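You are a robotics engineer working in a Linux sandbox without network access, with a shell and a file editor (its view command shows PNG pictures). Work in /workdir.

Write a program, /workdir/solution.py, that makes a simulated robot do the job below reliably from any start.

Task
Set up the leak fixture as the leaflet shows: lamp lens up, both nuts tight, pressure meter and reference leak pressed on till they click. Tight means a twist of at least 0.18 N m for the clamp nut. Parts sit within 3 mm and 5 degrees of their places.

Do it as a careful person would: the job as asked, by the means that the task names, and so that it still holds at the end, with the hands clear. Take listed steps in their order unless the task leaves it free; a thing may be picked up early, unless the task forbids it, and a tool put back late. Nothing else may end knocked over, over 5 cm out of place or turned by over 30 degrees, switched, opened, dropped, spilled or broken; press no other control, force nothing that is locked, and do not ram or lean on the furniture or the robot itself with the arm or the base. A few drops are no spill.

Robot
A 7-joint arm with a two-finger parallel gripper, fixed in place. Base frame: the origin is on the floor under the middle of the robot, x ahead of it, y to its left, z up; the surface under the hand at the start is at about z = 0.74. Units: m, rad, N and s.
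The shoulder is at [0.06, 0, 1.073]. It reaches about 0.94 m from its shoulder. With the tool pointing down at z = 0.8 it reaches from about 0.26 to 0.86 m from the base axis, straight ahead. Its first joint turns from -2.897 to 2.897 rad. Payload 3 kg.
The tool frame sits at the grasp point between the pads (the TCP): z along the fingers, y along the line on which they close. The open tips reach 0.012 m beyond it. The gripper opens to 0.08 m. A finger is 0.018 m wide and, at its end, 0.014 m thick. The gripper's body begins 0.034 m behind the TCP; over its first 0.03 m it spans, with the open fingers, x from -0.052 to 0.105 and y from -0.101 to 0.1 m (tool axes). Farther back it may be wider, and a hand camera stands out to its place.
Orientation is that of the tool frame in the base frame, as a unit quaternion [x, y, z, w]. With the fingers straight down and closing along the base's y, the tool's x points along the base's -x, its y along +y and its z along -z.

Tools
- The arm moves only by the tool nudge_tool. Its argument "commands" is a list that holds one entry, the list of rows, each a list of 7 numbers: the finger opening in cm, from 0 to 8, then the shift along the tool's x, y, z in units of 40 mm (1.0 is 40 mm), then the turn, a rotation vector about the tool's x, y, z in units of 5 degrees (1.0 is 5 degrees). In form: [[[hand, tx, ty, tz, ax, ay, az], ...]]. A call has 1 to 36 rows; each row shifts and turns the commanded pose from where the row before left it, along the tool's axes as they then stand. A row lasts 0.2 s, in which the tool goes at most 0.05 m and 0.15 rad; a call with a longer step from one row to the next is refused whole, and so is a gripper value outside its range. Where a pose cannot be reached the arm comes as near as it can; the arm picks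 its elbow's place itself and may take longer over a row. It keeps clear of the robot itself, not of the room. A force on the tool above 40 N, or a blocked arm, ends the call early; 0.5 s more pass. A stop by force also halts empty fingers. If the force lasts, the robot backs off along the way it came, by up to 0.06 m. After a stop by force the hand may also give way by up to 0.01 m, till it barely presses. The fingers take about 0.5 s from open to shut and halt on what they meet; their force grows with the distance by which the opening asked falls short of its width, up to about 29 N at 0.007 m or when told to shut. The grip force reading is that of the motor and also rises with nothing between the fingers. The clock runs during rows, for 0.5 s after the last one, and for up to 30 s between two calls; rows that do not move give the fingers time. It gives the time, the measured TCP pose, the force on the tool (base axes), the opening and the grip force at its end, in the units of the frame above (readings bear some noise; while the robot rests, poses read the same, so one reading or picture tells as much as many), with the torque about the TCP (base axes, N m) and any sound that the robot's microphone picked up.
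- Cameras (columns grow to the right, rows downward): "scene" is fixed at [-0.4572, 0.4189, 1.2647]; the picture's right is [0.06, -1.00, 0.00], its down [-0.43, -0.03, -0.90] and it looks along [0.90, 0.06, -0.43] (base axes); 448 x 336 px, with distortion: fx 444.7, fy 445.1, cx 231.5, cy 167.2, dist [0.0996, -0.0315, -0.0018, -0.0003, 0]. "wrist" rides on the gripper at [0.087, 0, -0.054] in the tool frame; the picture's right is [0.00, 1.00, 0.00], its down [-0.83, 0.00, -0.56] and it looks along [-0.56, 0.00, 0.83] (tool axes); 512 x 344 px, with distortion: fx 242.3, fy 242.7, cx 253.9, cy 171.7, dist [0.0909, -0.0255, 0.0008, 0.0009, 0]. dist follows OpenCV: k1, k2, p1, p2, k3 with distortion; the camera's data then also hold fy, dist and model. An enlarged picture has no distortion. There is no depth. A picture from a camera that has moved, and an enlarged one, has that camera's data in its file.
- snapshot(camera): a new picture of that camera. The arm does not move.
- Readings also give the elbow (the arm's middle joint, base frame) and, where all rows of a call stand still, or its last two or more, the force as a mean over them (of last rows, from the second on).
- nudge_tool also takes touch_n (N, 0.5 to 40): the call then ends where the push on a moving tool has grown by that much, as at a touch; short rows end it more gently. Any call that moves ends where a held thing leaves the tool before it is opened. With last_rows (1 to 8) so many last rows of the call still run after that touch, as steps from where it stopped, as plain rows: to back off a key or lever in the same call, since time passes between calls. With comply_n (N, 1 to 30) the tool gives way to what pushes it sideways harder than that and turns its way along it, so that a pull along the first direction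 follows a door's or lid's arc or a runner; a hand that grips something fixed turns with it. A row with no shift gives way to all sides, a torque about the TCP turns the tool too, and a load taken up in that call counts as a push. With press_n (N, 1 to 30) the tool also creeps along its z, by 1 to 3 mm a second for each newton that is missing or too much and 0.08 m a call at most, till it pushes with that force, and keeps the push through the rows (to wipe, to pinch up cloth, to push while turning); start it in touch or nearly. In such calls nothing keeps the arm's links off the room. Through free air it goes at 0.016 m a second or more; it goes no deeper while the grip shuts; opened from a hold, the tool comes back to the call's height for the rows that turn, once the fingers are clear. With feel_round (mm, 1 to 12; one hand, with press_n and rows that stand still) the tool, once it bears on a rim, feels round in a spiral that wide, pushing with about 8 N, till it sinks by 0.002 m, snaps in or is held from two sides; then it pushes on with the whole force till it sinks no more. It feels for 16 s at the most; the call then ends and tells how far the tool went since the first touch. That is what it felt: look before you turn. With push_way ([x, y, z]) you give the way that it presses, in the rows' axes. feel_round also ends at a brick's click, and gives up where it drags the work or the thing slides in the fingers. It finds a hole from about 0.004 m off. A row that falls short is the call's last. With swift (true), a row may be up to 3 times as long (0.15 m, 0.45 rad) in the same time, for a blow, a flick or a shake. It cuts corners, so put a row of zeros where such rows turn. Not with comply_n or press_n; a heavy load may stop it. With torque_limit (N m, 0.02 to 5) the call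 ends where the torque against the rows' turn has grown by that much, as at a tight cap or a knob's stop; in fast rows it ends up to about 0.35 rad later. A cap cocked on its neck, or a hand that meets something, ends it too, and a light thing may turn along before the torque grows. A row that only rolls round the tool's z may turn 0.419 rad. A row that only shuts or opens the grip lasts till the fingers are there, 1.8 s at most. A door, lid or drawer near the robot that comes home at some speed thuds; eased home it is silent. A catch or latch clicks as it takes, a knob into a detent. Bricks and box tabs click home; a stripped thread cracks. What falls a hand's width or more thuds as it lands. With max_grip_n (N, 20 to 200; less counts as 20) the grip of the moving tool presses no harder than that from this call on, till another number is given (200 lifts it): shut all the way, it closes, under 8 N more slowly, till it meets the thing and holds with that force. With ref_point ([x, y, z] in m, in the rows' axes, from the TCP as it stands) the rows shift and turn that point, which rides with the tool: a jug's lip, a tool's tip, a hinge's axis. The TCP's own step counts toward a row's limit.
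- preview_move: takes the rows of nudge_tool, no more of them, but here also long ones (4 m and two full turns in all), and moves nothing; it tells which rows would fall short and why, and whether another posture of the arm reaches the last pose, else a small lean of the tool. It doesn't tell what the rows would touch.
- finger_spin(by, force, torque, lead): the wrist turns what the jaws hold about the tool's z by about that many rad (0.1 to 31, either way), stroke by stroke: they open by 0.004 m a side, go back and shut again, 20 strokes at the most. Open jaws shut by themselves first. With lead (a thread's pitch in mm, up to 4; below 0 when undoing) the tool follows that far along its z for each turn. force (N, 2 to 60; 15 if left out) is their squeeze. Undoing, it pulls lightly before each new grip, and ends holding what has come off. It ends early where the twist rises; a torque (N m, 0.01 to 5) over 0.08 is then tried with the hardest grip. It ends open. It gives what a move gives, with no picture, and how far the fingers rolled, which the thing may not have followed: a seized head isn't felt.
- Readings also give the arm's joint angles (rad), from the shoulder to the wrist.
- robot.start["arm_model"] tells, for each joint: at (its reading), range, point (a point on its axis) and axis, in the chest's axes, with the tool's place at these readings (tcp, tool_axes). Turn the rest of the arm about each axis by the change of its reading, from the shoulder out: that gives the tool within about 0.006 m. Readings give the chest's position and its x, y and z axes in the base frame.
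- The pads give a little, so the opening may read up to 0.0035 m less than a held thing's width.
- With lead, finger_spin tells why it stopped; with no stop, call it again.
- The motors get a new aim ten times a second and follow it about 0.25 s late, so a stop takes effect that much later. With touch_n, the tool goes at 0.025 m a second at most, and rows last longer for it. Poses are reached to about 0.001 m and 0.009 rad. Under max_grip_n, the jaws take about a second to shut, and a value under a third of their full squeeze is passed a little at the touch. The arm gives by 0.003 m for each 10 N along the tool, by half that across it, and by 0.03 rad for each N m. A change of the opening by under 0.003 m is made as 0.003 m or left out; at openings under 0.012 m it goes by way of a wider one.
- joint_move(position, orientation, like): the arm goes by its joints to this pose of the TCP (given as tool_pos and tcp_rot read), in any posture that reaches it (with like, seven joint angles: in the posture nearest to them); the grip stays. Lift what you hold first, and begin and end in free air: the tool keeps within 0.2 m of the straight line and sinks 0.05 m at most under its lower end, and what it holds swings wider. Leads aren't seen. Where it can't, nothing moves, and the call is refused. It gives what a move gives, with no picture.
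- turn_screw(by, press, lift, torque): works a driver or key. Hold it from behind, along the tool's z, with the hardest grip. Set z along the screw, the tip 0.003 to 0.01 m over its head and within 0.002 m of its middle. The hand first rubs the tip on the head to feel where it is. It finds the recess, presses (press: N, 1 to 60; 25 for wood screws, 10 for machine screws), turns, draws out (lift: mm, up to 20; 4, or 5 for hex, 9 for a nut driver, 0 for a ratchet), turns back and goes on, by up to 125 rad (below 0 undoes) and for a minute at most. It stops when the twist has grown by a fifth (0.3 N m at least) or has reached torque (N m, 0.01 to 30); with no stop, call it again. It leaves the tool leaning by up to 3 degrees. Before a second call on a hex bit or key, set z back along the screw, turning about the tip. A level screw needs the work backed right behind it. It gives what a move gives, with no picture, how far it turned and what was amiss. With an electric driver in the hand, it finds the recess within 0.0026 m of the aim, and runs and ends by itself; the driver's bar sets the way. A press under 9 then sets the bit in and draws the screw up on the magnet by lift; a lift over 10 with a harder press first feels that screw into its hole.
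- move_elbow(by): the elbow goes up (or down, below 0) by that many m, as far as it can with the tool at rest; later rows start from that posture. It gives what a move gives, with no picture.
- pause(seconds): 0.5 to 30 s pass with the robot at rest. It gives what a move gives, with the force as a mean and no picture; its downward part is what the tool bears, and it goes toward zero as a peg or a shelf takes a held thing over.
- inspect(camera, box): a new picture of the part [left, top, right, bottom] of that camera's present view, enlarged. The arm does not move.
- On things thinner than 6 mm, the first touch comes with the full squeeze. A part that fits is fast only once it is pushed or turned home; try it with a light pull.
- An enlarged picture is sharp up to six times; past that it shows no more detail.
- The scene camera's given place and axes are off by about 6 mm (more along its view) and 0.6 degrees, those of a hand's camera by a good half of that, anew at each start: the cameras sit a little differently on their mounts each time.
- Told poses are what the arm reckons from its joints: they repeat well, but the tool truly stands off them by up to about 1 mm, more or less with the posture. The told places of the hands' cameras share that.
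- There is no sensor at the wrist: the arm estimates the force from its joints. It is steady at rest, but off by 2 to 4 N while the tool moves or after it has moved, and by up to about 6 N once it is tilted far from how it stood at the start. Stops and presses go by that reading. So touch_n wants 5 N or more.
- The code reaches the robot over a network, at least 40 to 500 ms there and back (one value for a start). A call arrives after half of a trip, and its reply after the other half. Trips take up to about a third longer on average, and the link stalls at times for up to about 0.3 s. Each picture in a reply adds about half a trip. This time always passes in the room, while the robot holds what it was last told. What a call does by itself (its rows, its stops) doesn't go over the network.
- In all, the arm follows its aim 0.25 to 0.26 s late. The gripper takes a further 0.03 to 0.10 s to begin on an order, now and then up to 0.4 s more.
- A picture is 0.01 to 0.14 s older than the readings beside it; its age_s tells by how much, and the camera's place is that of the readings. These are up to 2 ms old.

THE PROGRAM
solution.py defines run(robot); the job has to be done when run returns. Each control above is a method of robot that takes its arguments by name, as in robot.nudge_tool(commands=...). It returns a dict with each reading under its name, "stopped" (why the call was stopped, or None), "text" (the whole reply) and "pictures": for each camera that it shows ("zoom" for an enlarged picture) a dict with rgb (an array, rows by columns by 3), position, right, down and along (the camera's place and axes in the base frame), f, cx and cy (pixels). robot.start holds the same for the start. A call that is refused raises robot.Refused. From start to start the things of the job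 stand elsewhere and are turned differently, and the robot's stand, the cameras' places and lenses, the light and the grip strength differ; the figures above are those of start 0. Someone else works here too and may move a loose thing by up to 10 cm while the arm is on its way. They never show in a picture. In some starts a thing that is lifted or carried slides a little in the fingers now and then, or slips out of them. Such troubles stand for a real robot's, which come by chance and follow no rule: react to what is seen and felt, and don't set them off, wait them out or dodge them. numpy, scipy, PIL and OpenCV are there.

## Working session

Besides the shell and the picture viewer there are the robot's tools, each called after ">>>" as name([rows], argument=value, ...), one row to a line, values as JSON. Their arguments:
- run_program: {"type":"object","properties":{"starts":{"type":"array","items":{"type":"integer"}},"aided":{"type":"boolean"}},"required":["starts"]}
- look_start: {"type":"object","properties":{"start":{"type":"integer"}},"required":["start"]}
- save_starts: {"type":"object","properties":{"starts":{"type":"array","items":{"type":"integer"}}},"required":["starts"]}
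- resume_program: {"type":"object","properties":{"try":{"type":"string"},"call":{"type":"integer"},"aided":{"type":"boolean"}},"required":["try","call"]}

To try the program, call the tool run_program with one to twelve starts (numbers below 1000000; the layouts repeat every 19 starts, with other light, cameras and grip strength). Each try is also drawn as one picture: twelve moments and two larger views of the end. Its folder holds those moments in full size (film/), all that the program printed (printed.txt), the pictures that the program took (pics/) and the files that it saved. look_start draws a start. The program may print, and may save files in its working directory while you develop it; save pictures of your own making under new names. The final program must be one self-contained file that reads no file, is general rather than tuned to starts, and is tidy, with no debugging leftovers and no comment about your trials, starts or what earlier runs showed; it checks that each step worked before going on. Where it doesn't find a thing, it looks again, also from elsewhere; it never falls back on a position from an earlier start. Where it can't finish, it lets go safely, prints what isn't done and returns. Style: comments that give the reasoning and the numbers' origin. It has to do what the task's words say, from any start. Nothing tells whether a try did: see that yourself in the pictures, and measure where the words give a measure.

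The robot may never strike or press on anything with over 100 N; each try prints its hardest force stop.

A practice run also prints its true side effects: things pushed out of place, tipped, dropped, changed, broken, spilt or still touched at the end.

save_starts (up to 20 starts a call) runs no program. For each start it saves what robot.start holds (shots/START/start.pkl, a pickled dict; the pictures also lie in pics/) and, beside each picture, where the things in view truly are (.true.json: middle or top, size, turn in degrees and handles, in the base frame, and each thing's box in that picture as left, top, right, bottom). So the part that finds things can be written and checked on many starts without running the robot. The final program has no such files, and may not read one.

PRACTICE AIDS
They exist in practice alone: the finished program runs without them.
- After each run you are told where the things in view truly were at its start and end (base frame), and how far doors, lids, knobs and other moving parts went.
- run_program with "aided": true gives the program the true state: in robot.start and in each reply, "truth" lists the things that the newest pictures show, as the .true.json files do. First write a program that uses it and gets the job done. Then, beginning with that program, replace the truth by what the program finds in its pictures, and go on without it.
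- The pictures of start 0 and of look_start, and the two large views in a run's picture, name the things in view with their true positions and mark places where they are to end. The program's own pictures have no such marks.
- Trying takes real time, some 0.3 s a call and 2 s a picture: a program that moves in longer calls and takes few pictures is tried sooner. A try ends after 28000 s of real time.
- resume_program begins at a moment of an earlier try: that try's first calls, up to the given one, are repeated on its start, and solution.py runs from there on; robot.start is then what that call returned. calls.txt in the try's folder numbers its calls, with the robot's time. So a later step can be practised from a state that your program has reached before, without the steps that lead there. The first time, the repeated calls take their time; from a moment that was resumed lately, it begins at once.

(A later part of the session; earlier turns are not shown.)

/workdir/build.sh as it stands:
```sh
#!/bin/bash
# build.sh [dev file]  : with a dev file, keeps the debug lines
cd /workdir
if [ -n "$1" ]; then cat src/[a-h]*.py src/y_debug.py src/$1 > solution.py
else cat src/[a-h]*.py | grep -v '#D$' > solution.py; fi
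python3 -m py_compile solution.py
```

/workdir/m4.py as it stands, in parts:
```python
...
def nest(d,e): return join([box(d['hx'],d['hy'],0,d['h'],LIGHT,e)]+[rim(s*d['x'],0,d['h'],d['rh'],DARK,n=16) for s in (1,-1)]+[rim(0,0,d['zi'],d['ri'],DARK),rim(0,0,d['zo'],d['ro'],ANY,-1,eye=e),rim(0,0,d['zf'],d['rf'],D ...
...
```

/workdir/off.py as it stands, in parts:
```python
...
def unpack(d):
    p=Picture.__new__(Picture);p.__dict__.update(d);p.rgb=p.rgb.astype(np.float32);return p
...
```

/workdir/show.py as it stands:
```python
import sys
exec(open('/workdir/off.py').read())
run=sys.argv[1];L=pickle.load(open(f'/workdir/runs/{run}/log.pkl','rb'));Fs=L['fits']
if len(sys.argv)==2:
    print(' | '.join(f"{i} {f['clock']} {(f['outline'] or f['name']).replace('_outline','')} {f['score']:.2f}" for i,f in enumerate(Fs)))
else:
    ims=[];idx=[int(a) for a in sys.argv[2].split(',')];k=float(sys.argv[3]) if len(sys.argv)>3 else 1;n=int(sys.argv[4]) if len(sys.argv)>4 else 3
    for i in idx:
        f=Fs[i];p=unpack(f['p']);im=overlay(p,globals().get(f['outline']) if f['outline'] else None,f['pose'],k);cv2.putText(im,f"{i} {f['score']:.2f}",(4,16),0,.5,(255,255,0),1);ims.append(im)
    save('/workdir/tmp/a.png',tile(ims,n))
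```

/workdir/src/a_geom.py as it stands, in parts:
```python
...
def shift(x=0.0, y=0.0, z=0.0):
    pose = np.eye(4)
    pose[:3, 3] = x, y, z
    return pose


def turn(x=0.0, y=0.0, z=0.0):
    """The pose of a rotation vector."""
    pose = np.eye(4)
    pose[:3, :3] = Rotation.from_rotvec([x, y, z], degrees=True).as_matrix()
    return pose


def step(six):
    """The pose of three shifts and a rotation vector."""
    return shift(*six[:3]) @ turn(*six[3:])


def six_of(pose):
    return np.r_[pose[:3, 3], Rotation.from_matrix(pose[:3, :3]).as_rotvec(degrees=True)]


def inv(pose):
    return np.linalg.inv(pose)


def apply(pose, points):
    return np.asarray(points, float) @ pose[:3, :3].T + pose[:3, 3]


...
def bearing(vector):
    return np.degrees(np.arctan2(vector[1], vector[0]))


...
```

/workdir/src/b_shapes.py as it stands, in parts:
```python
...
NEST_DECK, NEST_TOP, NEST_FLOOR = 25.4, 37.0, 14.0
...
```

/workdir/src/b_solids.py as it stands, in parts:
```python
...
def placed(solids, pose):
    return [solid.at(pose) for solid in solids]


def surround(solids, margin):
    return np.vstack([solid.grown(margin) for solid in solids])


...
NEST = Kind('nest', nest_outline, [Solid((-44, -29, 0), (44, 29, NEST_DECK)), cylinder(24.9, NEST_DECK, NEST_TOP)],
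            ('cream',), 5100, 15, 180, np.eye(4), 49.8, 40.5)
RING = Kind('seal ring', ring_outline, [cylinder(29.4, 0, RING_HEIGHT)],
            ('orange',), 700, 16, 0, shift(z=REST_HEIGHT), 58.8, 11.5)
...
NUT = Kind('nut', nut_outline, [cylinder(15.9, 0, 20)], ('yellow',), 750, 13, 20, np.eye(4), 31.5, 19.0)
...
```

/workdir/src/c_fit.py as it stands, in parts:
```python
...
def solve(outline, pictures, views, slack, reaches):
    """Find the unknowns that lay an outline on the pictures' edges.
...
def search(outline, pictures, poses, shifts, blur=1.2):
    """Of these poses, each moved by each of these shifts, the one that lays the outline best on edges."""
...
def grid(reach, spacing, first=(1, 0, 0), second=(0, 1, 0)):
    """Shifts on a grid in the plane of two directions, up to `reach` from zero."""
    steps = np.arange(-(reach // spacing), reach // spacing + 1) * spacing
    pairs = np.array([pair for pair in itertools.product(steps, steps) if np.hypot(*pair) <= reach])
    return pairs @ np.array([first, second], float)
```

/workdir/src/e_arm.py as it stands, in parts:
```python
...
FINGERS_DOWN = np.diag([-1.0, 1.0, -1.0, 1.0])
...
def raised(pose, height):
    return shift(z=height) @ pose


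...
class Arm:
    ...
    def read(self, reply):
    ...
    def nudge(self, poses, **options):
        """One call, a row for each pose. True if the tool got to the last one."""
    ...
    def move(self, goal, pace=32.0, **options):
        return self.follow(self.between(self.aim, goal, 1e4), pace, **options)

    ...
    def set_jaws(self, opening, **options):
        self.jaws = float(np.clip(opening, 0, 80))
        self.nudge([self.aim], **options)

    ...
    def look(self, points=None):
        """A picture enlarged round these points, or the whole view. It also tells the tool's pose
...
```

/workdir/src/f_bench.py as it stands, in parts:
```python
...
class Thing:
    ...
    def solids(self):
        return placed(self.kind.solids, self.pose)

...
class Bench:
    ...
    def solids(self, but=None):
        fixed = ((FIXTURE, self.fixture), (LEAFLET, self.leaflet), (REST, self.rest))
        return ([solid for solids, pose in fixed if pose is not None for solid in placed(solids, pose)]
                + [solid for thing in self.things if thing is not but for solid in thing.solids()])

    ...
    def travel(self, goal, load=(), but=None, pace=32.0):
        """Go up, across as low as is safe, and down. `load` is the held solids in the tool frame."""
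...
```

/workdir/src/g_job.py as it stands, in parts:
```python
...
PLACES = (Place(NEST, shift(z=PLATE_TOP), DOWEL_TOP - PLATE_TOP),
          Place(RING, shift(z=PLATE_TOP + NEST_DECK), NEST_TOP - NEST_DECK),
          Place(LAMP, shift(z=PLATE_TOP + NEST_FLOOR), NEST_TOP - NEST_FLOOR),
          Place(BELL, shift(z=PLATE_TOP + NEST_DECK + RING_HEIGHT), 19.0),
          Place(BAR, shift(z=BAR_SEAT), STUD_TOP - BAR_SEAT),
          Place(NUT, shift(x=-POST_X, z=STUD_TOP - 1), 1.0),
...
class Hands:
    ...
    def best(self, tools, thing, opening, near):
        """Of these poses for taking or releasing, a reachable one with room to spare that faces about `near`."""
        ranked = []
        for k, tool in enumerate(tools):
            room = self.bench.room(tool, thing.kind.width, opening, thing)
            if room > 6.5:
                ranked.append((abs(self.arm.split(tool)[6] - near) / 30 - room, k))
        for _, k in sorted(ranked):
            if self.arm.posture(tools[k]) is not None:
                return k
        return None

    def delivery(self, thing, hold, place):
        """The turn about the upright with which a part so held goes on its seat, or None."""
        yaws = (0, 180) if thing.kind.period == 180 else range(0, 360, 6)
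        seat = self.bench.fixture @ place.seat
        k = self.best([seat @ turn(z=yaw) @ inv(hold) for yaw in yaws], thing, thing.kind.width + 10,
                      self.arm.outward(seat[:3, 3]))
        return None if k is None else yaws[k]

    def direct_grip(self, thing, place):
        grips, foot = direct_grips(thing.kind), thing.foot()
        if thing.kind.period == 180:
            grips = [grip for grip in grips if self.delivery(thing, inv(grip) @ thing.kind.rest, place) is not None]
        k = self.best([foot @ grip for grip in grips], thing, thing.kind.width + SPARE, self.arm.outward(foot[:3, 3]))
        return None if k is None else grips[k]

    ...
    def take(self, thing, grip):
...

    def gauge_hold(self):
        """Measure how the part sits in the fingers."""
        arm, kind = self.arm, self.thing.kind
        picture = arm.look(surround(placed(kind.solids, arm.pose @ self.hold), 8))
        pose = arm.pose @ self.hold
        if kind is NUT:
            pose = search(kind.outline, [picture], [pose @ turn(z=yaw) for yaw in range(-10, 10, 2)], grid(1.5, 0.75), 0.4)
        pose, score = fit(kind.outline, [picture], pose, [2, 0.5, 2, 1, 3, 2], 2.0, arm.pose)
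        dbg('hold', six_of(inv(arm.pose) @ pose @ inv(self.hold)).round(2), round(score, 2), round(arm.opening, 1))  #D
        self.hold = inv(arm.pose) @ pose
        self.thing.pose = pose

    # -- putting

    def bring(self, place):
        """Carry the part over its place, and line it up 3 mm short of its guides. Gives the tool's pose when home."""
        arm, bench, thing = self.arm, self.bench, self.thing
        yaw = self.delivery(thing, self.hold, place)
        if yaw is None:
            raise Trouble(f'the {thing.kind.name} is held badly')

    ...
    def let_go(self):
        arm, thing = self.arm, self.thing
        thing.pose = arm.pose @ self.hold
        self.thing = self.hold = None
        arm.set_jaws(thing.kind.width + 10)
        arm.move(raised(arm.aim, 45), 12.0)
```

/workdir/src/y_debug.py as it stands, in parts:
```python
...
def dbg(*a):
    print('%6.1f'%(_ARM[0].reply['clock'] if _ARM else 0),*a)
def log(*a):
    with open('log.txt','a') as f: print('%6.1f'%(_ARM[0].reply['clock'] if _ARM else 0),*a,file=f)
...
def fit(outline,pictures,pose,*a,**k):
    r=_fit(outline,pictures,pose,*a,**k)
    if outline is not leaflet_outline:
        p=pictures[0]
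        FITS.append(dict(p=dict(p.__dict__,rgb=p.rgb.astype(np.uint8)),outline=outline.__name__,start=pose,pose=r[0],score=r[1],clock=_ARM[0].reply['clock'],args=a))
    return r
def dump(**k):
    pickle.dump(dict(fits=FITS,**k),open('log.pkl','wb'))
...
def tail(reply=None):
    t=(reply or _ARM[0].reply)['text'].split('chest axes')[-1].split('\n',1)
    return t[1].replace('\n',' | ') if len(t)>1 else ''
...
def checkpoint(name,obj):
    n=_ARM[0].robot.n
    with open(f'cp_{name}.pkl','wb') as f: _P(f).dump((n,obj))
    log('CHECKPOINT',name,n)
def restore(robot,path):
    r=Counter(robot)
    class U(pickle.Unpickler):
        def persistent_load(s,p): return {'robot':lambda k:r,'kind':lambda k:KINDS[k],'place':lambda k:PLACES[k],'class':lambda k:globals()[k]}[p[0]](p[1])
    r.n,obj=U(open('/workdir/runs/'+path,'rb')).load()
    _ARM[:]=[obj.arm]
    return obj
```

>>> resume_program(try="014_start3", call=46)

```text
start 3: the program ran to its end; ended at 167 s after 42 calls; force stops 0; side effects: wj nest is still touched; picture: runs/015_start3/film.png
truly, at the start (base frame, m): nylon nest middle [0.435, 0.562, 0.758], turned 105.0 degrees; seal ring middle [0.341, 0.476, 0.755], turned 159.0 degrees; deck lamp middle [0.638, 0.524, 0.757], turned 95.0 degrees; test bell middle [0.342, 0.7, 0.755], turned -1.0 degrees; clamp bar middle [0.448, 0.191, 0.747], turned -113.0 degrees; pressure meter middle [0.708, 0.251, 0.759], turned -64.0 degrees; reference leak middle [0.776, 0.021, 0.751], turned 136.0 degrees; clamp nut middle [0.695, 0.471, 0.75], turned -168.0 degrees; clamp nut middle [0.779, 0.228, 0.75], turned 172.0 degrees; seal rest middle [0.341, 0.476, 0.746], turned 69.0 degrees
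truly, at the end (base frame, m): nylon nest middle [0.608, 0.397, 0.798], turned 136.0 degrees; seal ring middle [0.341, 0.476, 0.755], turned 159.0 degrees; deck lamp middle [0.638, 0.524, 0.757], turned 95.0 degrees; test bell middle [0.342, 0.7, 0.755], turned -1.0 degrees; clamp bar middle [0.448, 0.191, 0.747], turned -113.0 degrees; pressure meter middle [0.708, 0.251, 0.759], turned -64.0 degrees; reference leak middle [0.776, 0.021, 0.751], turned 136.0 degrees; clamp nut middle [0.695, 0.471, 0.75], turned -168.0 degrees; clamp nut middle [0.779, 0.228, 0.75], turned 172.0 degrees; seal rest middle [0.341, 0.476, 0.746], turned 69.0 degrees; leaflet middle [0.811, 0.655, 0.873], turned -45.0 degrees
  66.8 -- (0, 0) t15 [-0.48 -0.1  20.2  -0.18 -0.02 -0.15] [ 1.1  0.8 -1.7] 
  70.8 in [-0.51 -0.18  0.09  0.01  0.09  0.52] [-0.6  0.9  3.4] 
  74.0 hold [ 1.26  0.02 -2.3  -0.2  -2.16  1.34] 0.77 49.3
  76.3 -- (1, 0) t15 [-1.54  0.76 17.91  0.02 -0.   -0.39] [ 0.8 -0.9 -1. ] 
  80.3 in [-0.53 -0.48 -0.02  0.06 -0.   -0.4 ] [-1.6  1.4  5.5] 
  83.6 hold [-0.01 -0.03 -0.05 -0.09  0.04  0.01] 0.78 49.3
  85.4 -- (0, 0) press [-0.73  0.88 16.18  0.11 -0.04 -0.4 ] [ 0.7 -0.3 -0.8] 
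  90.1 in [-0.35  0.25  0.18  0.04 -0.08  0.05] [-3.7 -1.2 11.7] 
  93.4 hold [-0.01 -0.    0.02  0.03 -0.14  0.03] 0.77 49.3
  95.3 -- (0, 1.5) press [ 0.24 -2.41 20.32 -0.09 -0.1   0.06] [ 0.8 -1.2 -2. ] 
 100.0 in [-0.54 -0.77  0.15 -0.04 -0.18  0.02] [-1.8 -2.1 10.2] 
 103.3 hold [-0.03  0.   -0.01  0.07  0.46  0.1 ] 0.77 49.3
 105.2 -- (0, 0) feel [-0.87 -0.39 19.4   0.16  0.32 -0.02] [-0.4 -1.8 -1.7] 
 124.6 in [-0.91 -0.21 -0.01  0.11 -0.07  3.65] [-7.2 -4.2 12.8] 
 127.9 hold [-0.72  0.02 -0.16 -0.04  0.35  4.46] 0.77 48.9
 129.8 -- (1.5, 1.5) feel [-3.37 -2.46 19.87 -0.06  0.61 -0.31] [-1.4  0.4 -1.5] 
 136.6 in [ 0.09 -0.69 -0.05  0.13  0.08 -0.01] [-0.1 -1.  -0.4] stopped in row 10: it sank and bears again, or is held from two sides; the commanded pose is now the measured one
 139.9 hold [ 0.01 -0.03 -0.04 -0.02  0.15  0.14] 0.8 48.9
 142.0 -- (0, -2.5) feel [-0.42  2.58 19.66  0.28  0.17 -0.15] [ 0.7 -1.3 -1.7] 
 162.4 in [ 0.12 -0.24 -0.01 -0.73 -0.45  1.48] [8.9 3.7 4.2] 
 165.7 hold [-0.42  0.03 -0.04  0.13  0.79  1.16] 0.74 48.9
```

```bash
cd /workdir
cat > src/z_dev.py <<'EOF'

def run(robot):
    h=restore(robot,'014_start3/cp_nest_over.pkl');arm=h.arm;b=h.bench;robot=arm.robot
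    try:
        place=PLACES[0];t=h.thing
        yaw=h.delivery(t,h.hold,place)
        home=lambda: b.fixture@place.seat@turn(z=yaw)@inv(h.hold)
        def rep(tag):
            f=arm.force;tl=tail()
            arm.look(apply(arm.pose,[[0,0,0]]))
            dbg(tag,six_of(inv(b.fixture@place.seat@turn(z=yaw))@arm.pose@h.hold).round(2),f,tl[:230])
        g=raised(home(),place.lead+2)
        arm.move(g,6.);rep('over')
        arm.nudge([g]*13,press_n=12,comply_n=5);print(arm.reply['text'],list(arm.reply));rep('in')
        arm.aim=arm.pose;arm.nudge([arm.aim]);rep('null')
        h.let_go();t.fitted=True
        dbg('aim err',six_of(inv(arm.aim)@arm.pose).round(2))
        p=arm.look(surround(t.solids(),15))
        pose,s=fit(t.kind.outline,[p],t.pose,[2,2,3,2,2,2],3.);t.pose=pose
        dbg('PLACED',t.kind.name,six_of(inv(b.fixture@place.seat)@pose).round(2),round(s,2))
        checkpoint('nest_done',h)
        place=PLACES[1];t=[t for t in b.things if t.kind is place.kind][0]
        arm.settle=lambda g:None
        h.take(t,h.direct_grip(t,place))
        del arm.settle
        checkpoint('ring_held',h)
        for o in (54.5,51.5,45,62,57.5,62,56.5):
            arm.set_jaws(o);dbg(o,arm.opening,arm.reply['grip_force'],arm.force);h.gauge_hold()
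        arm.move(raised(arm.aim,30),8.);h.gauge_hold()
    finally: dump()
EOF
./build.sh z_dev.py
```

```text
(no output)
```

>>> resume_program(try="014_start3", call=46)

```text
start 3: the program ran to its end; ended at 109 s after 35 calls; force stops 0; side effects: wj seal is still touched; picture: runs/016_start3/film.png
truly, at the start (base frame, m): nylon nest middle [0.435, 0.562, 0.758], turned 105.0 degrees; seal ring middle [0.341, 0.476, 0.755], turned 159.0 degrees; deck lamp middle [0.638, 0.524, 0.757], turned 95.0 degrees; test bell middle [0.342, 0.7, 0.755], turned -1.0 degrees; clamp bar middle [0.448, 0.191, 0.747], turned -113.0 degrees; pressure meter middle [0.708, 0.251, 0.759], turned -64.0 degrees; reference leak middle [0.776, 0.021, 0.751], turned 136.0 degrees; clamp nut middle [0.695, 0.471, 0.75], turned -168.0 degrees; clamp nut middle [0.779, 0.228, 0.75], turned 172.0 degrees; seal rest middle [0.341, 0.476, 0.746], turned 69.0 degrees
truly, at the end (base frame, m): nylon nest middle [0.612, 0.399, 0.778], turned 135.0 degrees; seal ring middle [0.341, 0.476, 0.785], turned 158.0 degrees; deck lamp middle [0.638, 0.524, 0.757], turned 95.0 degrees; test bell middle [0.342, 0.7, 0.755], turned -1.0 degrees; clamp bar middle [0.448, 0.191, 0.747], turned -113.0 degrees; pressure meter middle [0.708, 0.251, 0.759], turned -64.0 degrees; reference leak middle [0.776, 0.021, 0.751], turned 136.0 degrees; clamp nut middle [0.695, 0.471, 0.75], turned -168.0 degrees; clamp nut middle [0.779, 0.228, 0.75], turned 172.0 degrees; seal rest middle [0.341, 0.477, 0.746], turned 69.0 degrees
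  66.8 over [-0.49 -0.01 20.34 -0.18 -0.05 -0.14] [ 1.1  0.8 -1.7] 
clock: 71.0
tool_pos: [0.6125, 0.3987, 0.8009]
tcp_rot: [0.728, -0.685, -0.003, -0.003]
force: [-1.3, -0.2, 10.6]
mean force: [-1.04, -0.32, 6.84]
torque: [0.0, 0.31, 0.03]
opening: 0.0494
grip_force: 39.1
joint angles: [0.616, 0.766, 0.007, 1.662, 0.005, 0.71, -1.012]
elbow: [0.2869, 0.162, 1.2441]
joints allow a turn about the tool's z of: [3.491, -3.142]
chest position: [-0.0001, -0.0001, 1.0731]
chest axes: [[1.0, 0.0, 0.0002], [0.0, 1.0, 0.0001], [-0.0002, -0.0001, 1.0]] ['stopped', 'text', 'clock', 'tool_pos', 'tcp_rot', 'force', 'mean force', 'torque', 'opening', 'grip_force', 'joint angles', 'elbow', "joints allow a turn about the tool's z of", 'chest position', 'chest axes', 'pictures']
  71.0 in [-0.35 -0.89 -0.19 -0.2  -0.18 -0.11] [-1.3 -0.2 10.6] 
  72.8 null [-0.33 -0.92 -0.15 -0.22 -0.2  -0.11] [-1.3 -0.3 10.6] 
  77.2 aim err [0. 0. 0. 0. 0. 0.]
  77.2 PLACED nest [  0.69   0.49   0.26  -0.1    0.24 179.99] 0.92
  81.7 gauge seal ring [ 2.48  1.03 -1.4   0.    0.    0.  ] 1.0
  91.1 closed seal ring 57.8 1.6 [ 0.1 -0.1  0.7]
  91.1 hold [-2.44  0.05  0.87 -0.01 -0.53  0.  ] 0.91 57.8
  93.2 54.5 54.5 0.3 [0.2 0.  0.8]
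  93.2 hold [-3.33  0.03  2.81 -0.01 -1.49 -0.02] 0.82 54.5
  95.3 51.5 51.8 0.7 [ 0.2 -0.3  1.4]
  95.3 hold [-5.    0.08  4.85  0.05 -2.46 -0.11] 0.79 51.8
  97.4 45 44.0 1.2 [ 0.1 -0.3  1.3]
  97.4 hold [-0.85  0.12  0.78  0.02  0.06 -0.34] 0.29 44.0
  99.5 62 62.199999999999996 0.1 [ 0.1 -0.1  0.8]
  99.5 hold [ 1.71  0.16 -1.32 -0.18 -0.19 -0.57] 0.33 62.2
 101.5 57.5 57.4 0.8 [ 0.1 -0.1  0.8]
 101.5 hold [ 3.51  0.04 -3.32  0.07  2.04 -0.14] 0.48 57.4
 103.5 62 62.4 0.1 [0.1 0.  0.7]
 103.5 hold [ 5.07 -0.54 -4.45  0.13  2.5   0.87] 0.99 62.4
 105.4 56.5 56.599999999999994 0.6 [ 0.1 -0.1  0.8]
 105.4 hold [-2.6  -0.02  2.06  0.05 -0.99  0.01] 0.85 56.6
 108.0 hold [ 0.15 -0.07 -0.06 -0.45  0.09  0.04] 0.85 56.6
```

```bash
cd /workdir && python3 show.py 016_start3; python3 show.py 016_start3 3,4,5,6,8,10,11 0.8 3
```

```text
0 77.2 nest 0.92 | 1 81.7 lamp 0.24 | 2 81.7 bell 0.93 | 3 81.7 meter 0.00 | 4 81.7 lamp 0.23 | 5 81.7 bell 0.17 | 6 81.7 meter 0.16 | 7 81.7 ring 1.00 | 8 89.1 around 0.00 | 9 91.1 ring 0.91 | 10 93.2 ring 0.82 | 11 95.3 ring 0.79 | 12 97.4 ring 0.29 | 13 99.5 ring 0.33 | 14 101.5 ring 0.47 | 15 103.5 ring 0.99 | 16 105.4 ring 0.85 | 17 108.0 ring 0.85
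```

View /workdir/tmp/a.png

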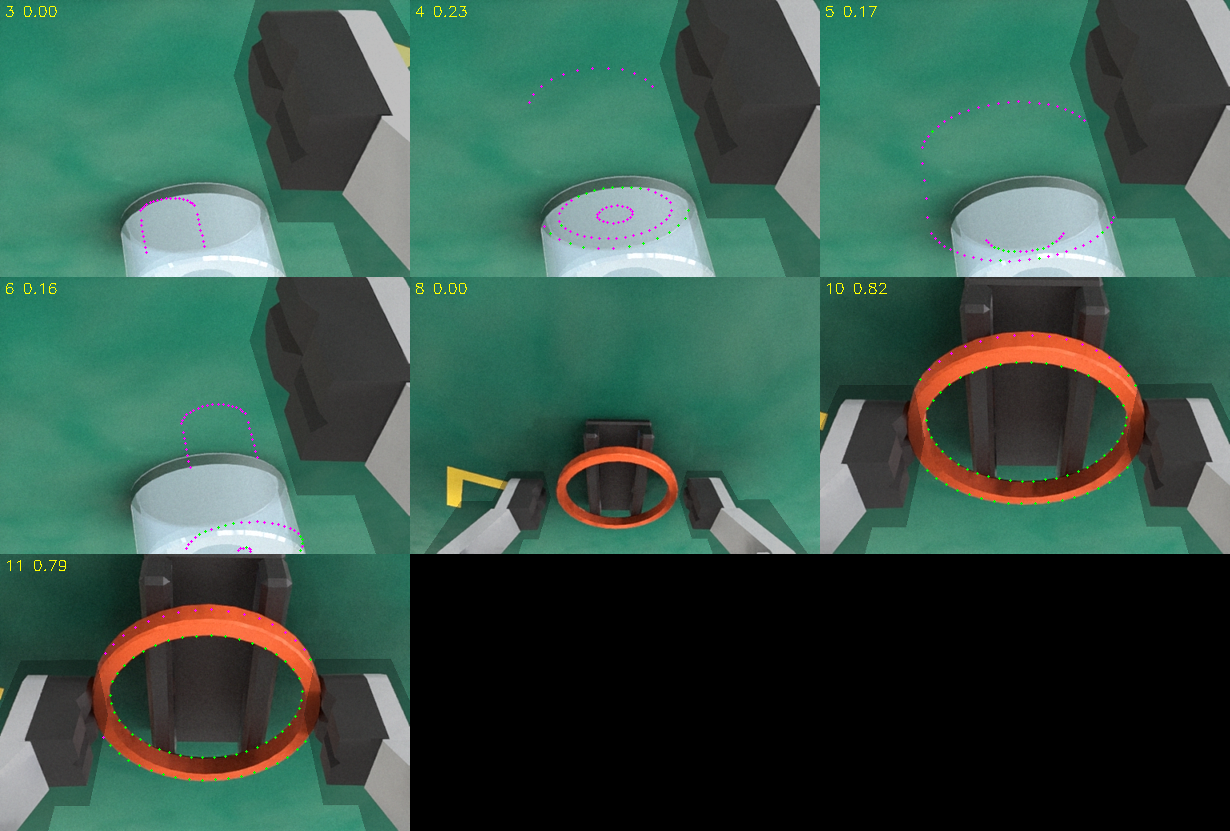

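```bash
cd /workdir && cat > t2.py <<'EOF'
exec(open('/workdir/off.py').read())
L=pickle.load(open('runs/016_start3/log.pkl','rb'))['fits']
p0=unpack(L[9]['p']);start=inv(p0.tool)@L[9]['start'];start[:3,:3]=np.diag([-1,1,-1.])
print(start[:3,3])
for i in range(9,18):
    p=unpack(L[i]['p']);about=p.tool
    cam=inv(p.camera)@about
    s0=max(0,(58.8-p.opening)/58.8)
    v=lambda x:[cam@step(x[:6])@start@np.diag([1+.85*s0+x[6]/58.8,1-s0+x[7]/58.8,1,1])]
    x,s=solve(ring_outline,[p],v,[2,.5,.01,.01,.01,0,3,3],[3,3,2,1,.6,.6])
    x2,s2=solve(ring_outline,[p],v,[2,.5,2,1,3,0,0,0],[3,3,2,1,.6,.6])
    print(i,round(p.opening,1),x.round(2),round(s,2),x2[:5].round(2),round(s2,2))
EOF
python3 t2.py
```

```text
[ 0.   0.  11.5]
9 57.8 [-1.36  0.03 -0.   -0.    0.    0.   -0.69  0.03] 1.0 [-1.42  0.01 -0.09 -0.08  0.54] 0.99
10 54.5 [-1.24  0.04  0.   -0.    0.    0.   -3.45  1.01] 1.0 [-1.03  0.02 -0.82 -0.03  2.66] 1.0
11 51.8 [-0.74  0.04  0.   -0.    0.    0.   -6.05  0.17] 0.96 [-2.12  0.09  0.05 -0.01  3.66] 0.99
12 44.0 [ 3.11  0.06  0.    0.    0.    0.   -4.29  1.48] 0.38 [-1.57 -0.   -1.05 -0.17  7.28] 0.81
13 62.2 [-0.54  0.01  0.   -0.    0.    0.   -0.31 -0.21] 0.96 [-0.81  0.    0.16 -0.08  0.19] 0.95
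14 57.4 [-0.44  0.03  0.   -0.    0.    0.   -1.57  0.17] 0.98 [-0.65  0.01 -0.13 -0.05  1.17] 0.99
15 62.4 [-0.41  0.03  0.   -0.    0.    0.   -0.39  0.07] 0.95 [-0.37  0.01 -0.11 -0.07  0.41] 0.96
16 56.6 [-0.35  0.02  0.   -0.    0.    0.   -2.34 -0.21] 0.97 [-1.25  0.02  0.3  -0.02  1.39] 1.0
17 56.6 [-0.2   0.04  0.   -0.    0.    0.   -2.43 -0.23] 0.96 [-1.09 -0.02  0.24 -0.39  1.51] 1.0
```

```bash
cd /workdir && grep CHECK runs/016_start3/log.txt; python3 - <<'EOF'
p='/workdir/src/g_job.py';s=open(p).read()
old=s[s.index("    def gauge_hold(self):"):s.index("    # -- putting")]
new='''    def gauge_hold(self):
        """Measure how the part sits in the fingers."""
        arm, kind = self.arm, self.thing.kind
        picture = arm.look(surround(placed(kind.solids, arm.pose @ self.hold), 8))
        pose = arm.pose @ self.hold
        shape = np.eye(4)
        if kind is RING:  # it is soft, and only as wide as the jaws
            pose = pose @ turn(z=bearing(inv(self.hold)[:3, 0]))
            shape[1, 1] = min(arm.opening / kind.width, 1.0)
        if kind is NUT:
            pose = search(kind.outline, [picture], [pose @ turn(z=yaw) for yaw in range(-10, 10, 2)], grid(1.5, 0.75), 0.4)
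        pose, score = fit(kind.outline, [picture], pose @ shape, [2, 0.5, 2, 1, 3, 2 if kind.period else 0], 2.0, arm.pose)
        pose = pose @ inv(shape)
        dbg('hold', (inv(arm.pose) @ pose)[:3, 3].round(2), six_of(inv(arm.pose) @ pose @ inv(self.hold)).round(2), round(score, 2), round(arm.opening, 1))  #D
        self.hold = inv(arm.pose) @ pose
        self.thing.pose = pose

'''
s=s.replace(old,new)
s=s.replace("room > 6.5","room > 5.5")
open(p,'w').write(s)
EOF
cat > src/z_dev.py <<'EOF'

def run(robot):
    h=restore(robot,'016_start3/cp_ring_held.pkl');arm=h.arm;b=h.bench;robot=arm.robot
    try:
        place=PLACES[1];t=h.thing;nest=[t for t in b.things if t.kind is NEST][0]
        h.hold=shift(-1.4,0,11.5)@FINGERS_DOWN;h.gauge_hold()
        arm.move(raised(arm.aim,20),8.);h.gauge_hold()
        seat=lambda: nest.pose@shift(z=NEST_DECK)
        level=lambda: shift(*seat()[:3,3])@turn(z=bearing(b.fixture[:3,0])+138)@FINGERS_DOWN
        home=lambda: level()@shift(*-h.hold[:3,3])
        b.travel(raised(home(), place.lead + 14), placed(t.kind.solids, h.hold), t, 24.0)
        def both(tag):
            h.gauge_hold()
            p=arm.look(surround(nest.solids(),5))
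            nest.pose,s=fit(nest_outline,[p],nest.pose,[2,2,1,0,0,1],2.)
            dbg(tag,six_of(inv(level())@t.pose@FINGERS_DOWN).round(2),round(s,2),arm.force)
        both('over')
        arm.move(raised(home(),place.lead+2),4.);both('near')
        checkpoint('ring_over',h)
        for z in (place.lead-2,place.lead-5,2):
            arm.move(raised(arm.aim,home()[2,3]+z-arm.pose[2,3]),2.);both('down')
        h.let_go()
        p=arm.look(surround(t.solids(),15))
        pose,s=fit(t.kind.outline,[p],seat(),[2,2,3,3,3,0],3.)
        dbg('PLACED',t.kind.name,six_of(inv(seat())@pose).round(2),round(s,2))
    finally: dump()
EOF
./build.sh z_dev.py
```

```text
  77.2 CHECKPOINT nest_done 55
  91.1 CHECKPOINT ring_held 65
```

>>> resume_program(try="016_start3", call=65)

```text
start 3: the program ran to its end; ended at 118 s after 21 calls; force stops 0; side effects: none; picture: runs/017_start3/film.png
truly, at the start (base frame, m): nylon nest middle [0.435, 0.562, 0.758], turned 105.0 degrees; seal ring middle [0.341, 0.476, 0.755], turned 159.0 degrees; deck lamp middle [0.638, 0.524, 0.757], turned 95.0 degrees; test bell middle [0.342, 0.7, 0.755], turned -1.0 degrees; clamp bar middle [0.448, 0.191, 0.747], turned -113.0 degrees; pressure meter middle [0.708, 0.251, 0.759], turned -64.0 degrees; reference leak middle [0.776, 0.021, 0.751], turned 136.0 degrees; clamp nut middle [0.695, 0.471, 0.75], turned -168.0 degrees; clamp nut middle [0.779, 0.228, 0.75], turned 172.0 degrees; seal rest middle [0.341, 0.476, 0.746], turned 69.0 degrees
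truly, at the end (base frame, m): nylon nest middle [0.612, 0.399, 0.778], turned 135.0 degrees; seal ring middle [0.341, 0.476, 0.755], turned 157.0 degrees; deck lamp middle [0.638, 0.524, 0.757], turned 95.0 degrees; test bell middle [0.342, 0.7, 0.755], turned -1.0 degrees; clamp bar middle [0.448, 0.191, 0.747], turned -113.0 degrees; pressure meter middle [0.708, 0.251, 0.759], turned -64.0 degrees; reference leak middle [0.776, 0.021, 0.751], turned 136.0 degrees; clamp nut middle [0.695, 0.471, 0.75], turned -168.0 degrees; clamp nut middle [0.779, 0.228, 0.75], turned 172.0 degrees; seal rest middle [0.341, 0.476, 0.746], turned 69.0 degrees; leaflet middle [0.811, 0.655, 0.873], turned -45.0 degrees
  91.1 hold [-0.15  0.03 10.6 ] [  -1.65    0.01   -0.88   -0.77   -0.13 -180.  ] 0.98 57.8
  94.4 hold [-0.15  0.03 10.6 ] [-0. -0.  0. -0. -0. -0.] 0.0 57.4
 100.6 hold [-0.15  0.03 10.6 ] [ 0. -0.  0. -0.  0.  0.] 0.0 57.4
 100.6 over [  0.67  -1.15 -25.16   1.08   0.52 179.78] 0.89 [-0.1 -1.1  0.3]
 103.8 hold [-0.15  0.03 10.6 ] [-0. -0.  0. -0.  0.  0.] 0.0 57.4
 103.8 near [  0.2   -1.26 -13.68   1.1    0.52 179.79] 0.83 [ 0.7 -0.8  0.6]
 106.8 hold [-0.15  0.03 10.6 ] [ 0. -0.  0. -0.  0. -0.] 0.0 57.4
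 106.8 down [  0.14  -1.28  -9.04   1.08   0.51 179.79] 0.8 [ 0.5 -0.7  0.9]
 109.5 hold [-0.15  0.03 10.6 ] [ 0.  0.  0. -0.  0. -0.] 0.0 57.4
 109.5 down [  0.12  -1.31  -6.79   1.09   0.51 179.79] 0.77 [ 0.3 -0.8  0.3]
 112.7 hold [-0.77  0.63  9.57] [-0.42  0.36 -1.03 -1.3  -1.03 -0.  ] 0.11 57.4
 112.7 down [ -0.6   -0.73  -3.87  -0.55   2.39 179.77] 0.8 [ 0.8 -0.9  1.7]
 117.4 PLACED seal ring [ 0.  0.  0. -0. -0. -0.] 0.0
```

```bash
cd /workdir && sed -i 's/h.hold=shift(-1.4,0,11.5)@FINGERS_DOWN;h.gauge_hold()/h.hold=shift(0,0,11)@FINGERS_DOWN@turn(z=180);arm.set_jaws(63);arm.set_jaws(56.0);h.gauge_hold()/' src/z_dev.py && sed -i 's/^        h.let_go()/        scene("down",60);h.let_go()/' src/z_dev.py && ./build.sh z_dev.py
```

```text
(no output)
```

>>> resume_program(try="016_start3", call=65)

```text
start 3: the program ran to its end; ended at 122 s after 24 calls; force stops 0; side effects: none; picture: runs/018_start3/film.png
truly, at the start (base frame, m): nylon nest middle [0.435, 0.562, 0.758], turned 105.0 degrees; seal ring middle [0.341, 0.476, 0.755], turned 159.0 degrees; deck lamp middle [0.638, 0.524, 0.757], turned 95.0 degrees; test bell middle [0.342, 0.7, 0.755], turned -1.0 degrees; clamp bar middle [0.448, 0.191, 0.747], turned -113.0 degrees; pressure meter middle [0.708, 0.251, 0.759], turned -64.0 degrees; reference leak middle [0.776, 0.021, 0.751], turned 136.0 degrees; clamp nut middle [0.695, 0.471, 0.75], turned -168.0 degrees; clamp nut middle [0.779, 0.228, 0.75], turned 172.0 degrees; seal rest middle [0.341, 0.476, 0.746], turned 69.0 degrees
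truly, at the end (base frame, m): nylon nest middle [0.612, 0.399, 0.778], turned 135.0 degrees; seal ring middle [0.342, 0.476, 0.755], turned 154.0 degrees; deck lamp middle [0.638, 0.524, 0.757], turned 95.0 degrees; test bell middle [0.342, 0.7, 0.755], turned -1.0 degrees; clamp bar middle [0.448, 0.191, 0.747], turned -113.0 degrees; pressure meter middle [0.708, 0.251, 0.759], turned -64.0 degrees; reference leak middle [0.776, 0.021, 0.751], turned 136.0 degrees; clamp nut middle [0.695, 0.471, 0.75], turned -168.0 degrees; clamp nut middle [0.779, 0.228, 0.75], turned 172.0 degrees; seal rest middle [0.341, 0.476, 0.746], turned 69.0 degrees; leaflet middle [0.811, 0.655, 0.873], turned -45.0 degrees
  95.1 hold [0.75 0.03 9.93] [ 0.57  0.   -1.06 -0.12  0.9  -0.  ] 0.98 55.6
  97.6 hold [0.75 0.03 9.93] [-0.  0. -0. -0. -0. -0.] 0.0 55.4
 103.7 hold [0.75 0.03 9.93] [-0.  0.  0. -0.  0. -0.] 0.0 55.4
 103.7 over [  -0.07   -1.14  -25.43   -1.47   -0.48 -179.97] 0.85 [ 0.9 -0.3  0.5]
 106.9 hold [0.75 0.03 9.93] [ 0.  0.  0. -0.  0. -0.] 0.0 55.4
 106.9 near [   0.28   -1.94  -13.97   -1.48   -0.49 -179.97] 0.79 [ 0.6 -0.5  1.1]
 109.9 hold [0.75 0.03 9.93] [ 0. -0. -0.  0.  0. -0.] 0.0 55.4
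 109.9 down [   0.16   -1.94   -9.11   -1.47   -0.47 -179.96] 0.77 [ 0.6 -0.3  1.8]
 112.8 hold [0.72 0.06 9.73] [-0.03  0.03 -0.21 -0.06  0.06  0.  ] 0.0 55.4
 112.8 down [   0.11   -1.95   -6.85   -1.55   -0.57 -179.95] 0.76 [ 0.9 -0.4  1.8]
 116.0 hold [0.35 0.29 9.54] [-0.21  0.15 -0.2  -0.47 -1.01 -0.  ] 0.0 55.4
 116.0 down [  -0.4    -1.87   -3.68   -0.01   -0.98 -179.94] 0.78 [-0.5 -1.5  4.5]
 121.2 PLACED seal ring [ 0.73  0.06  0.74 -0.61 -0.65  0.  ] 0.0
```

```bash
cd /workdir && python3 show.py 018_start3; python3 show.py 018_start3 0,1,3,10,11,12 0.8 3; cat runs/018_start3/log.txt | cut -c1-200 | head -8
```

```text
0 95.1 ring 0.97 | 1 97.6 ring 0.00 | 2 103.7 ring 0.00 | 3 103.7 nest 0.85 | 4 106.9 ring 0.00 | 5 106.9 nest 0.79 | 6 109.9 ring 0.00 | 7 109.9 nest 0.77 | 8 112.8 ring 0.00 | 9 112.8 nest 0.76 | 10 116.0 ring 0.00 | 11 116.0 nest 0.78 | 12 116.0 down 0.00 | 13 121.2 ring 0.00
  91.1 #66 nudge_tool {} 1 -> 93.2 0.0634 0.0 [0.1, -0.1, 0.7] [-0.01, -0.06, -0.02] 
  93.2 #67 nudge_tool {} 1 -> 95.1 0.0556 0.3 [0.3, 0.0, 0.6] [0.02, -0.04, -0.06] 
  95.1 #69 nudge_tool {} 4 -> 97.6 0.0554 0.1 [0.1, 0.1, -1.3] [0.05, 0.08, -0.01] 
  97.6 travel [ 62  62  93 141 145]
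  97.6 #71 nudge_tool {} 20 -> 103.7 0.0554 0.1 [0.9, -0.3, 0.5] [0.11, 0.1, 0.0] 
 103.7 #74 nudge_tool {} 4 -> 106.9 0.0554 0.1 [0.6, -0.5, 1.1] [0.2, 0.09, -0.09] 
 106.9 CHECKPOINT ring_over 76
 106.9 #77 nudge_tool {} 3 -> 109.9 0.0554 0.1 [0.6, -0.3, 1.8] [0.1, 0.13, -0.01] 
```

View /workdir/tmp/a.png

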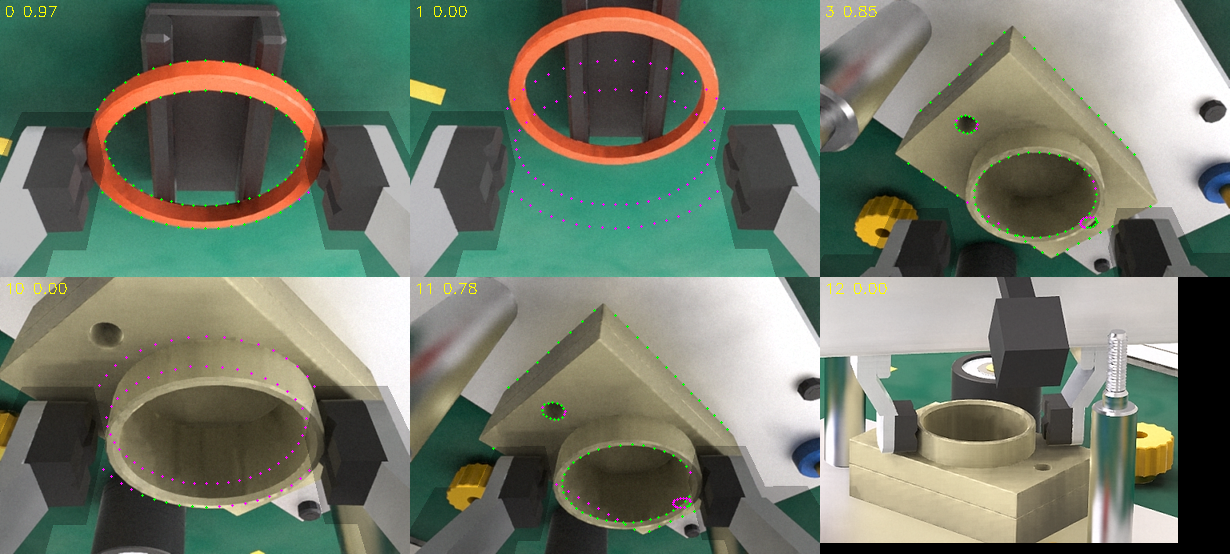

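```bash
cd /workdir && cp src/z_dev.py tmp/z_ring.py && cat > src/z_dev.py <<'EOF'

def run(robot):
    h=restore(robot,'016_start3/cp_ring_held.pkl');arm=h.arm;b=h.bench;robot=arm.robot
    try:
        t=h.thing;g=arm.aim
        for o,pace in ((56.5,4),(56.5,8),(55,4),(55,8),(53,4),(53,8),(51,8),(48,8),(40,8)):
            h.hold=shift(0,0,10.5)@FINGERS_DOWN@turn(z=180)
            arm.set_jaws(63);arm.set_jaws(o);gf=arm.reply['grip_force'];op=arm.opening
            arm.move(raised(g,12),pace);dbg(o,pace,round(op,1),gf,arm.reply['grip_force'],tail());h.gauge_hold()
            arm.move(g,4.)
    finally: dump()
EOF
./build.sh z_dev.py
```

```text
(no output)
```

>>> resume_program(try="016_start3", call=65)

```text
start 3: the program ran to its end; ended at 153 s after 45 calls; force stops 0; side effects: wj seal is still touched; picture: runs/019_start3/film.png
truly, at the start (base frame, m): nylon nest middle [0.435, 0.562, 0.758], turned 105.0 degrees; seal ring middle [0.341, 0.476, 0.755], turned 159.0 degrees; deck lamp middle [0.638, 0.524, 0.757], turned 95.0 degrees; test bell middle [0.342, 0.7, 0.755], turned -1.0 degrees; clamp bar middle [0.448, 0.191, 0.747], turned -113.0 degrees; pressure meter middle [0.708, 0.251, 0.759], turned -64.0 degrees; reference leak middle [0.776, 0.021, 0.751], turned 136.0 degrees; clamp nut middle [0.695, 0.471, 0.75], turned -168.0 degrees; clamp nut middle [0.779, 0.228, 0.75], turned 172.0 degrees; seal rest middle [0.341, 0.476, 0.746], turned 69.0 degrees
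truly, at the end (base frame, m): nylon nest middle [0.612, 0.399, 0.778], turned 135.0 degrees; seal ring middle [0.35, 0.478, 0.755], turned 149.0 degrees; deck lamp middle [0.638, 0.524, 0.757], turned 95.0 degrees; clamp bar middle [0.448, 0.191, 0.747], turned -113.0 degrees; pressure meter middle [0.708, 0.251, 0.759], turned -64.0 degrees; reference leak middle [0.776, 0.021, 0.751], turned 136.0 degrees; clamp nut middle [0.695, 0.471, 0.75], turned -168.0 degrees; clamp nut middle [0.779, 0.228, 0.75], turned 172.0 degrees; seal rest middle [0.341, 0.479, 0.746], turned 68.0 degrees
  96.5 56.5 4 56.3 1.2 0.1 
  96.5 hold [ 0.   0.  10.5] [ 0.  0.  0. -0. -0. -0.] 0.0 56.0
 103.1 56.5 8 55.9 0.1 0.1 
 103.1 hold [ 1.93 -0.33 10.3 ] [ 1.52 -0.47 -0.19 -0.76  2.22 -0.  ] 0.38 56.0
 110.5 55 4 55.0 0.1 0.0 
 110.5 hold [ 1.74 -0.22  9.96] [ 1.23 -0.19 -0.53  0.19  2.76 -0.  ] 0.34 55.0
 117.4 55 8 55.0 0.1 0.1 
 117.4 hold [ 0.28 -0.39 12.71] [ 0.77 -0.45  2.22 -0.35 -2.63 -0.  ] 0.38 55.0
 124.2 53 4 53.1 0.0 0.2 
 124.2 hold [ 0.16 -0.07 11.14] [ 0.11 -0.07  0.64 -0.03  0.29 -0.  ] 0.0 53.1
 130.8 53 8 53.1 0.0 0.1 
 130.8 hold [ 0.34  0.04 11.14] [ 0.22  0.03  0.64 -0.04  0.7  -0.  ] 0.0 53.1
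 137.3 51 8 51.0 0.2 0.0 
 137.3 hold [ 0.39 -0.08 11.03] [ 0.32 -0.08  0.53  0.02  0.4  -0.  ] 0.0 51.0
 144.0 48 8 48.0 0.0 0.0 
 144.0 hold [ 0.24 -0.03 10.83] [ 0.2  -0.03  0.33  0.02  0.2  -0.  ] 0.0 48.0
 150.7 40 8 40.0 0.0 0.2 
 150.7 hold [-0.28 -0.04 10.67] [-0.38 -0.07  0.17 -0.14  0.58 -0.  ] 0.0 40.0
```

```bash
cd /workdir && python3 show.py 019_start3 0,1,2,3,4,5,6,7,8 0.6 3
```

```text
(no output)
```

View /workdir/tmp/a.png

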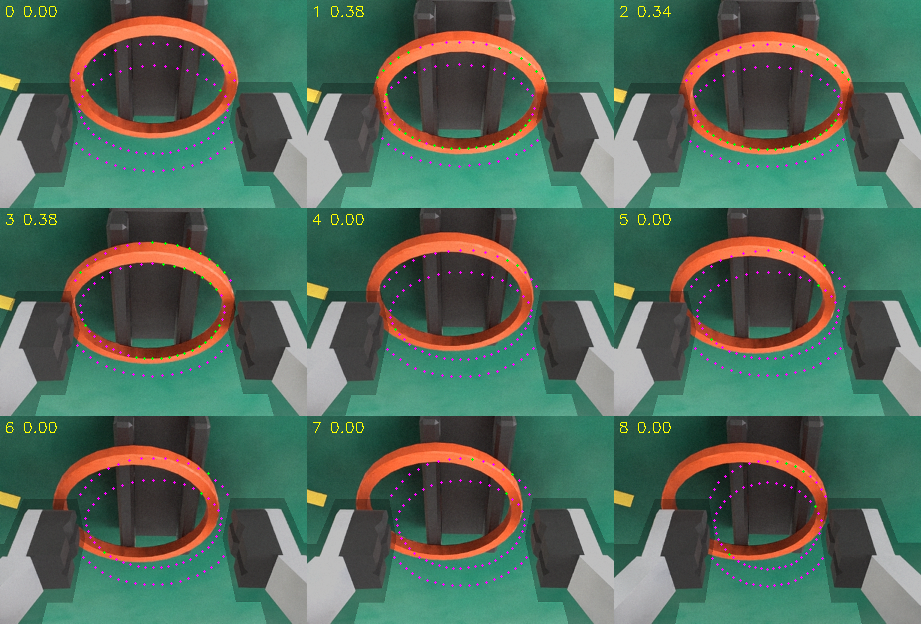

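```bash
cd /workdir && tail -4 runs/016_start3/log.txt | cut -c1-150; cat > src/z_dev.py <<'EOF'

def run(robot):
    h=restore(robot,'016_start3/cp_ring_held.pkl');arm=h.arm;b=h.bench;robot=arm.robot
    try:
        t=h.thing;g0=arm.aim
        for o,pace,dz in ((53,8,0),(55,8,0),(56.5,8,0),(50,8,0),(56.5,8,-4),(55,8,-4),(53,8,-4),(56.5,8,0),(55,8,0)):
            g=raised(g0,dz)
            h.hold=shift(0,0,10.5+dz)@FINGERS_DOWN@turn(z=180)
            arm.set_jaws(66);arm.move(g,4.);arm.set_jaws(o);gf=arm.reply['grip_force'];op=arm.opening
            arm.move(raised(g,15),pace);print(o,dz,round(op,1),gf,arm.reply['grip_force'],tail(),end=' ');h.gauge_hold()
            if FITS[-1]['score']>.6: arm.move(g,4.)
    finally: dump()
EOF
./build.sh z_dev.py
```

```text
  99.5 #74 nudge_tool {} 1 -> 101.5 0.0574 0.8 [0.1, -0.1, 0.8] [-0.03, -0.06, -0.04] 
 101.5 #76 nudge_tool {} 1 -> 103.5 0.0624 0.1 [0.1, 0.0, 0.7] [-0.03, -0.05, -0.03] 
 103.5 #78 nudge_tool {} 1 -> 105.4 0.0566 0.6 [0.1, -0.1, 0.8] [-0.01, -0.05, -0.04] 
 105.4 #80 nudge_tool {} 5 -> 108.0 0.0566 1.0 [0.0, -1.2, -0.6] [0.28, -0.1, -0.22] 
```

>>> resume_program(try="016_start3", call=65)

```text
start 3: the program ran to its end; ended at 157 s after 45 calls; force stops 0; side effects: none; picture: runs/020_start3/film.png
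truly, at the start (base frame, m): nylon nest middle [0.435, 0.562, 0.758], turned 105.0 degrees; seal ring middle [0.341, 0.476, 0.755], turned 159.0 degrees; deck lamp middle [0.638, 0.524, 0.757], turned 95.0 degrees; test bell middle [0.342, 0.7, 0.755], turned -1.0 degrees; clamp bar middle [0.448, 0.191, 0.747], turned -113.0 degrees; pressure meter middle [0.708, 0.251, 0.759], turned -64.0 degrees; reference leak middle [0.776, 0.021, 0.751], turned 136.0 degrees; clamp nut middle [0.695, 0.471, 0.75], turned -168.0 degrees; clamp nut middle [0.779, 0.228, 0.75], turned 172.0 degrees; seal rest middle [0.341, 0.476, 0.746], turned 69.0 degrees
truly, at the end (base frame, m): nylon nest middle [0.612, 0.399, 0.778], turned 135.0 degrees; seal ring middle [0.341, 0.474, 0.755], turned 149.0 degrees; deck lamp middle [0.638, 0.524, 0.757], turned 95.0 degrees; clamp bar middle [0.448, 0.191, 0.747], turned -113.0 degrees; pressure meter middle [0.708, 0.251, 0.759], turned -64.0 degrees; reference leak middle [0.776, 0.021, 0.751], turned 136.0 degrees; clamp nut middle [0.695, 0.471, 0.75], turned -168.0 degrees; clamp nut middle [0.779, 0.228, 0.75], turned 172.0 degrees; seal rest middle [0.341, 0.477, 0.746], turned 69.0 degrees
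53 0 53.1 0.5 0.1    97.2 hold [ 0.  -0.  10.5] [ 0. -0. -0. -0. -0. -0.] 0.0 52.8
55 0 55.2 1.3 0.1   104.1 hold [ 0.   0.  10.5] [ 0.  0.  0.  0.  0. -0.] 0.0 54.7
56.5 0 56.7 1.6 0.9   111.6 hold [-0.   0.  10.5] [-0.  0.  0.  0.  0. -0.] 0.0 56.3
50 0 46.9 1.3 0.0   119.7 hold [ 0.   0.  10.5] [-0.  0.  0. -0.  0. -0.] 0.0 49.7
56.5 -4 56.6 1.6 1.4   127.2 hold [0.04 0.25 4.95] [-0.04  0.23 -1.55 -0.17  0.68 -0.  ] 0.25 56.6
55 -4 53.2 0.8 0.0   135.0 hold [0.  0.  6.5] [-0. -0.  0. -0.  0. -0.] 0.0 55.9
53 -4 53.3 2.1 3.3   141.7 hold [-0.  -0.   6.5] [-0. -0.  0. -0. -0. -0.] 0.0 53.8
56.5 0 57.4 0.1 0.1   149.2 hold [ 0.  -0.  10.5] [-0. -0.  0. -0. -0. -0.] 0.0 56.6
55 0 54.7 0.9 0.1   156.6 hold [-0.   0.  10.5] [-0. -0. -0. -0. -0. -0.] 0.0 54.6
```

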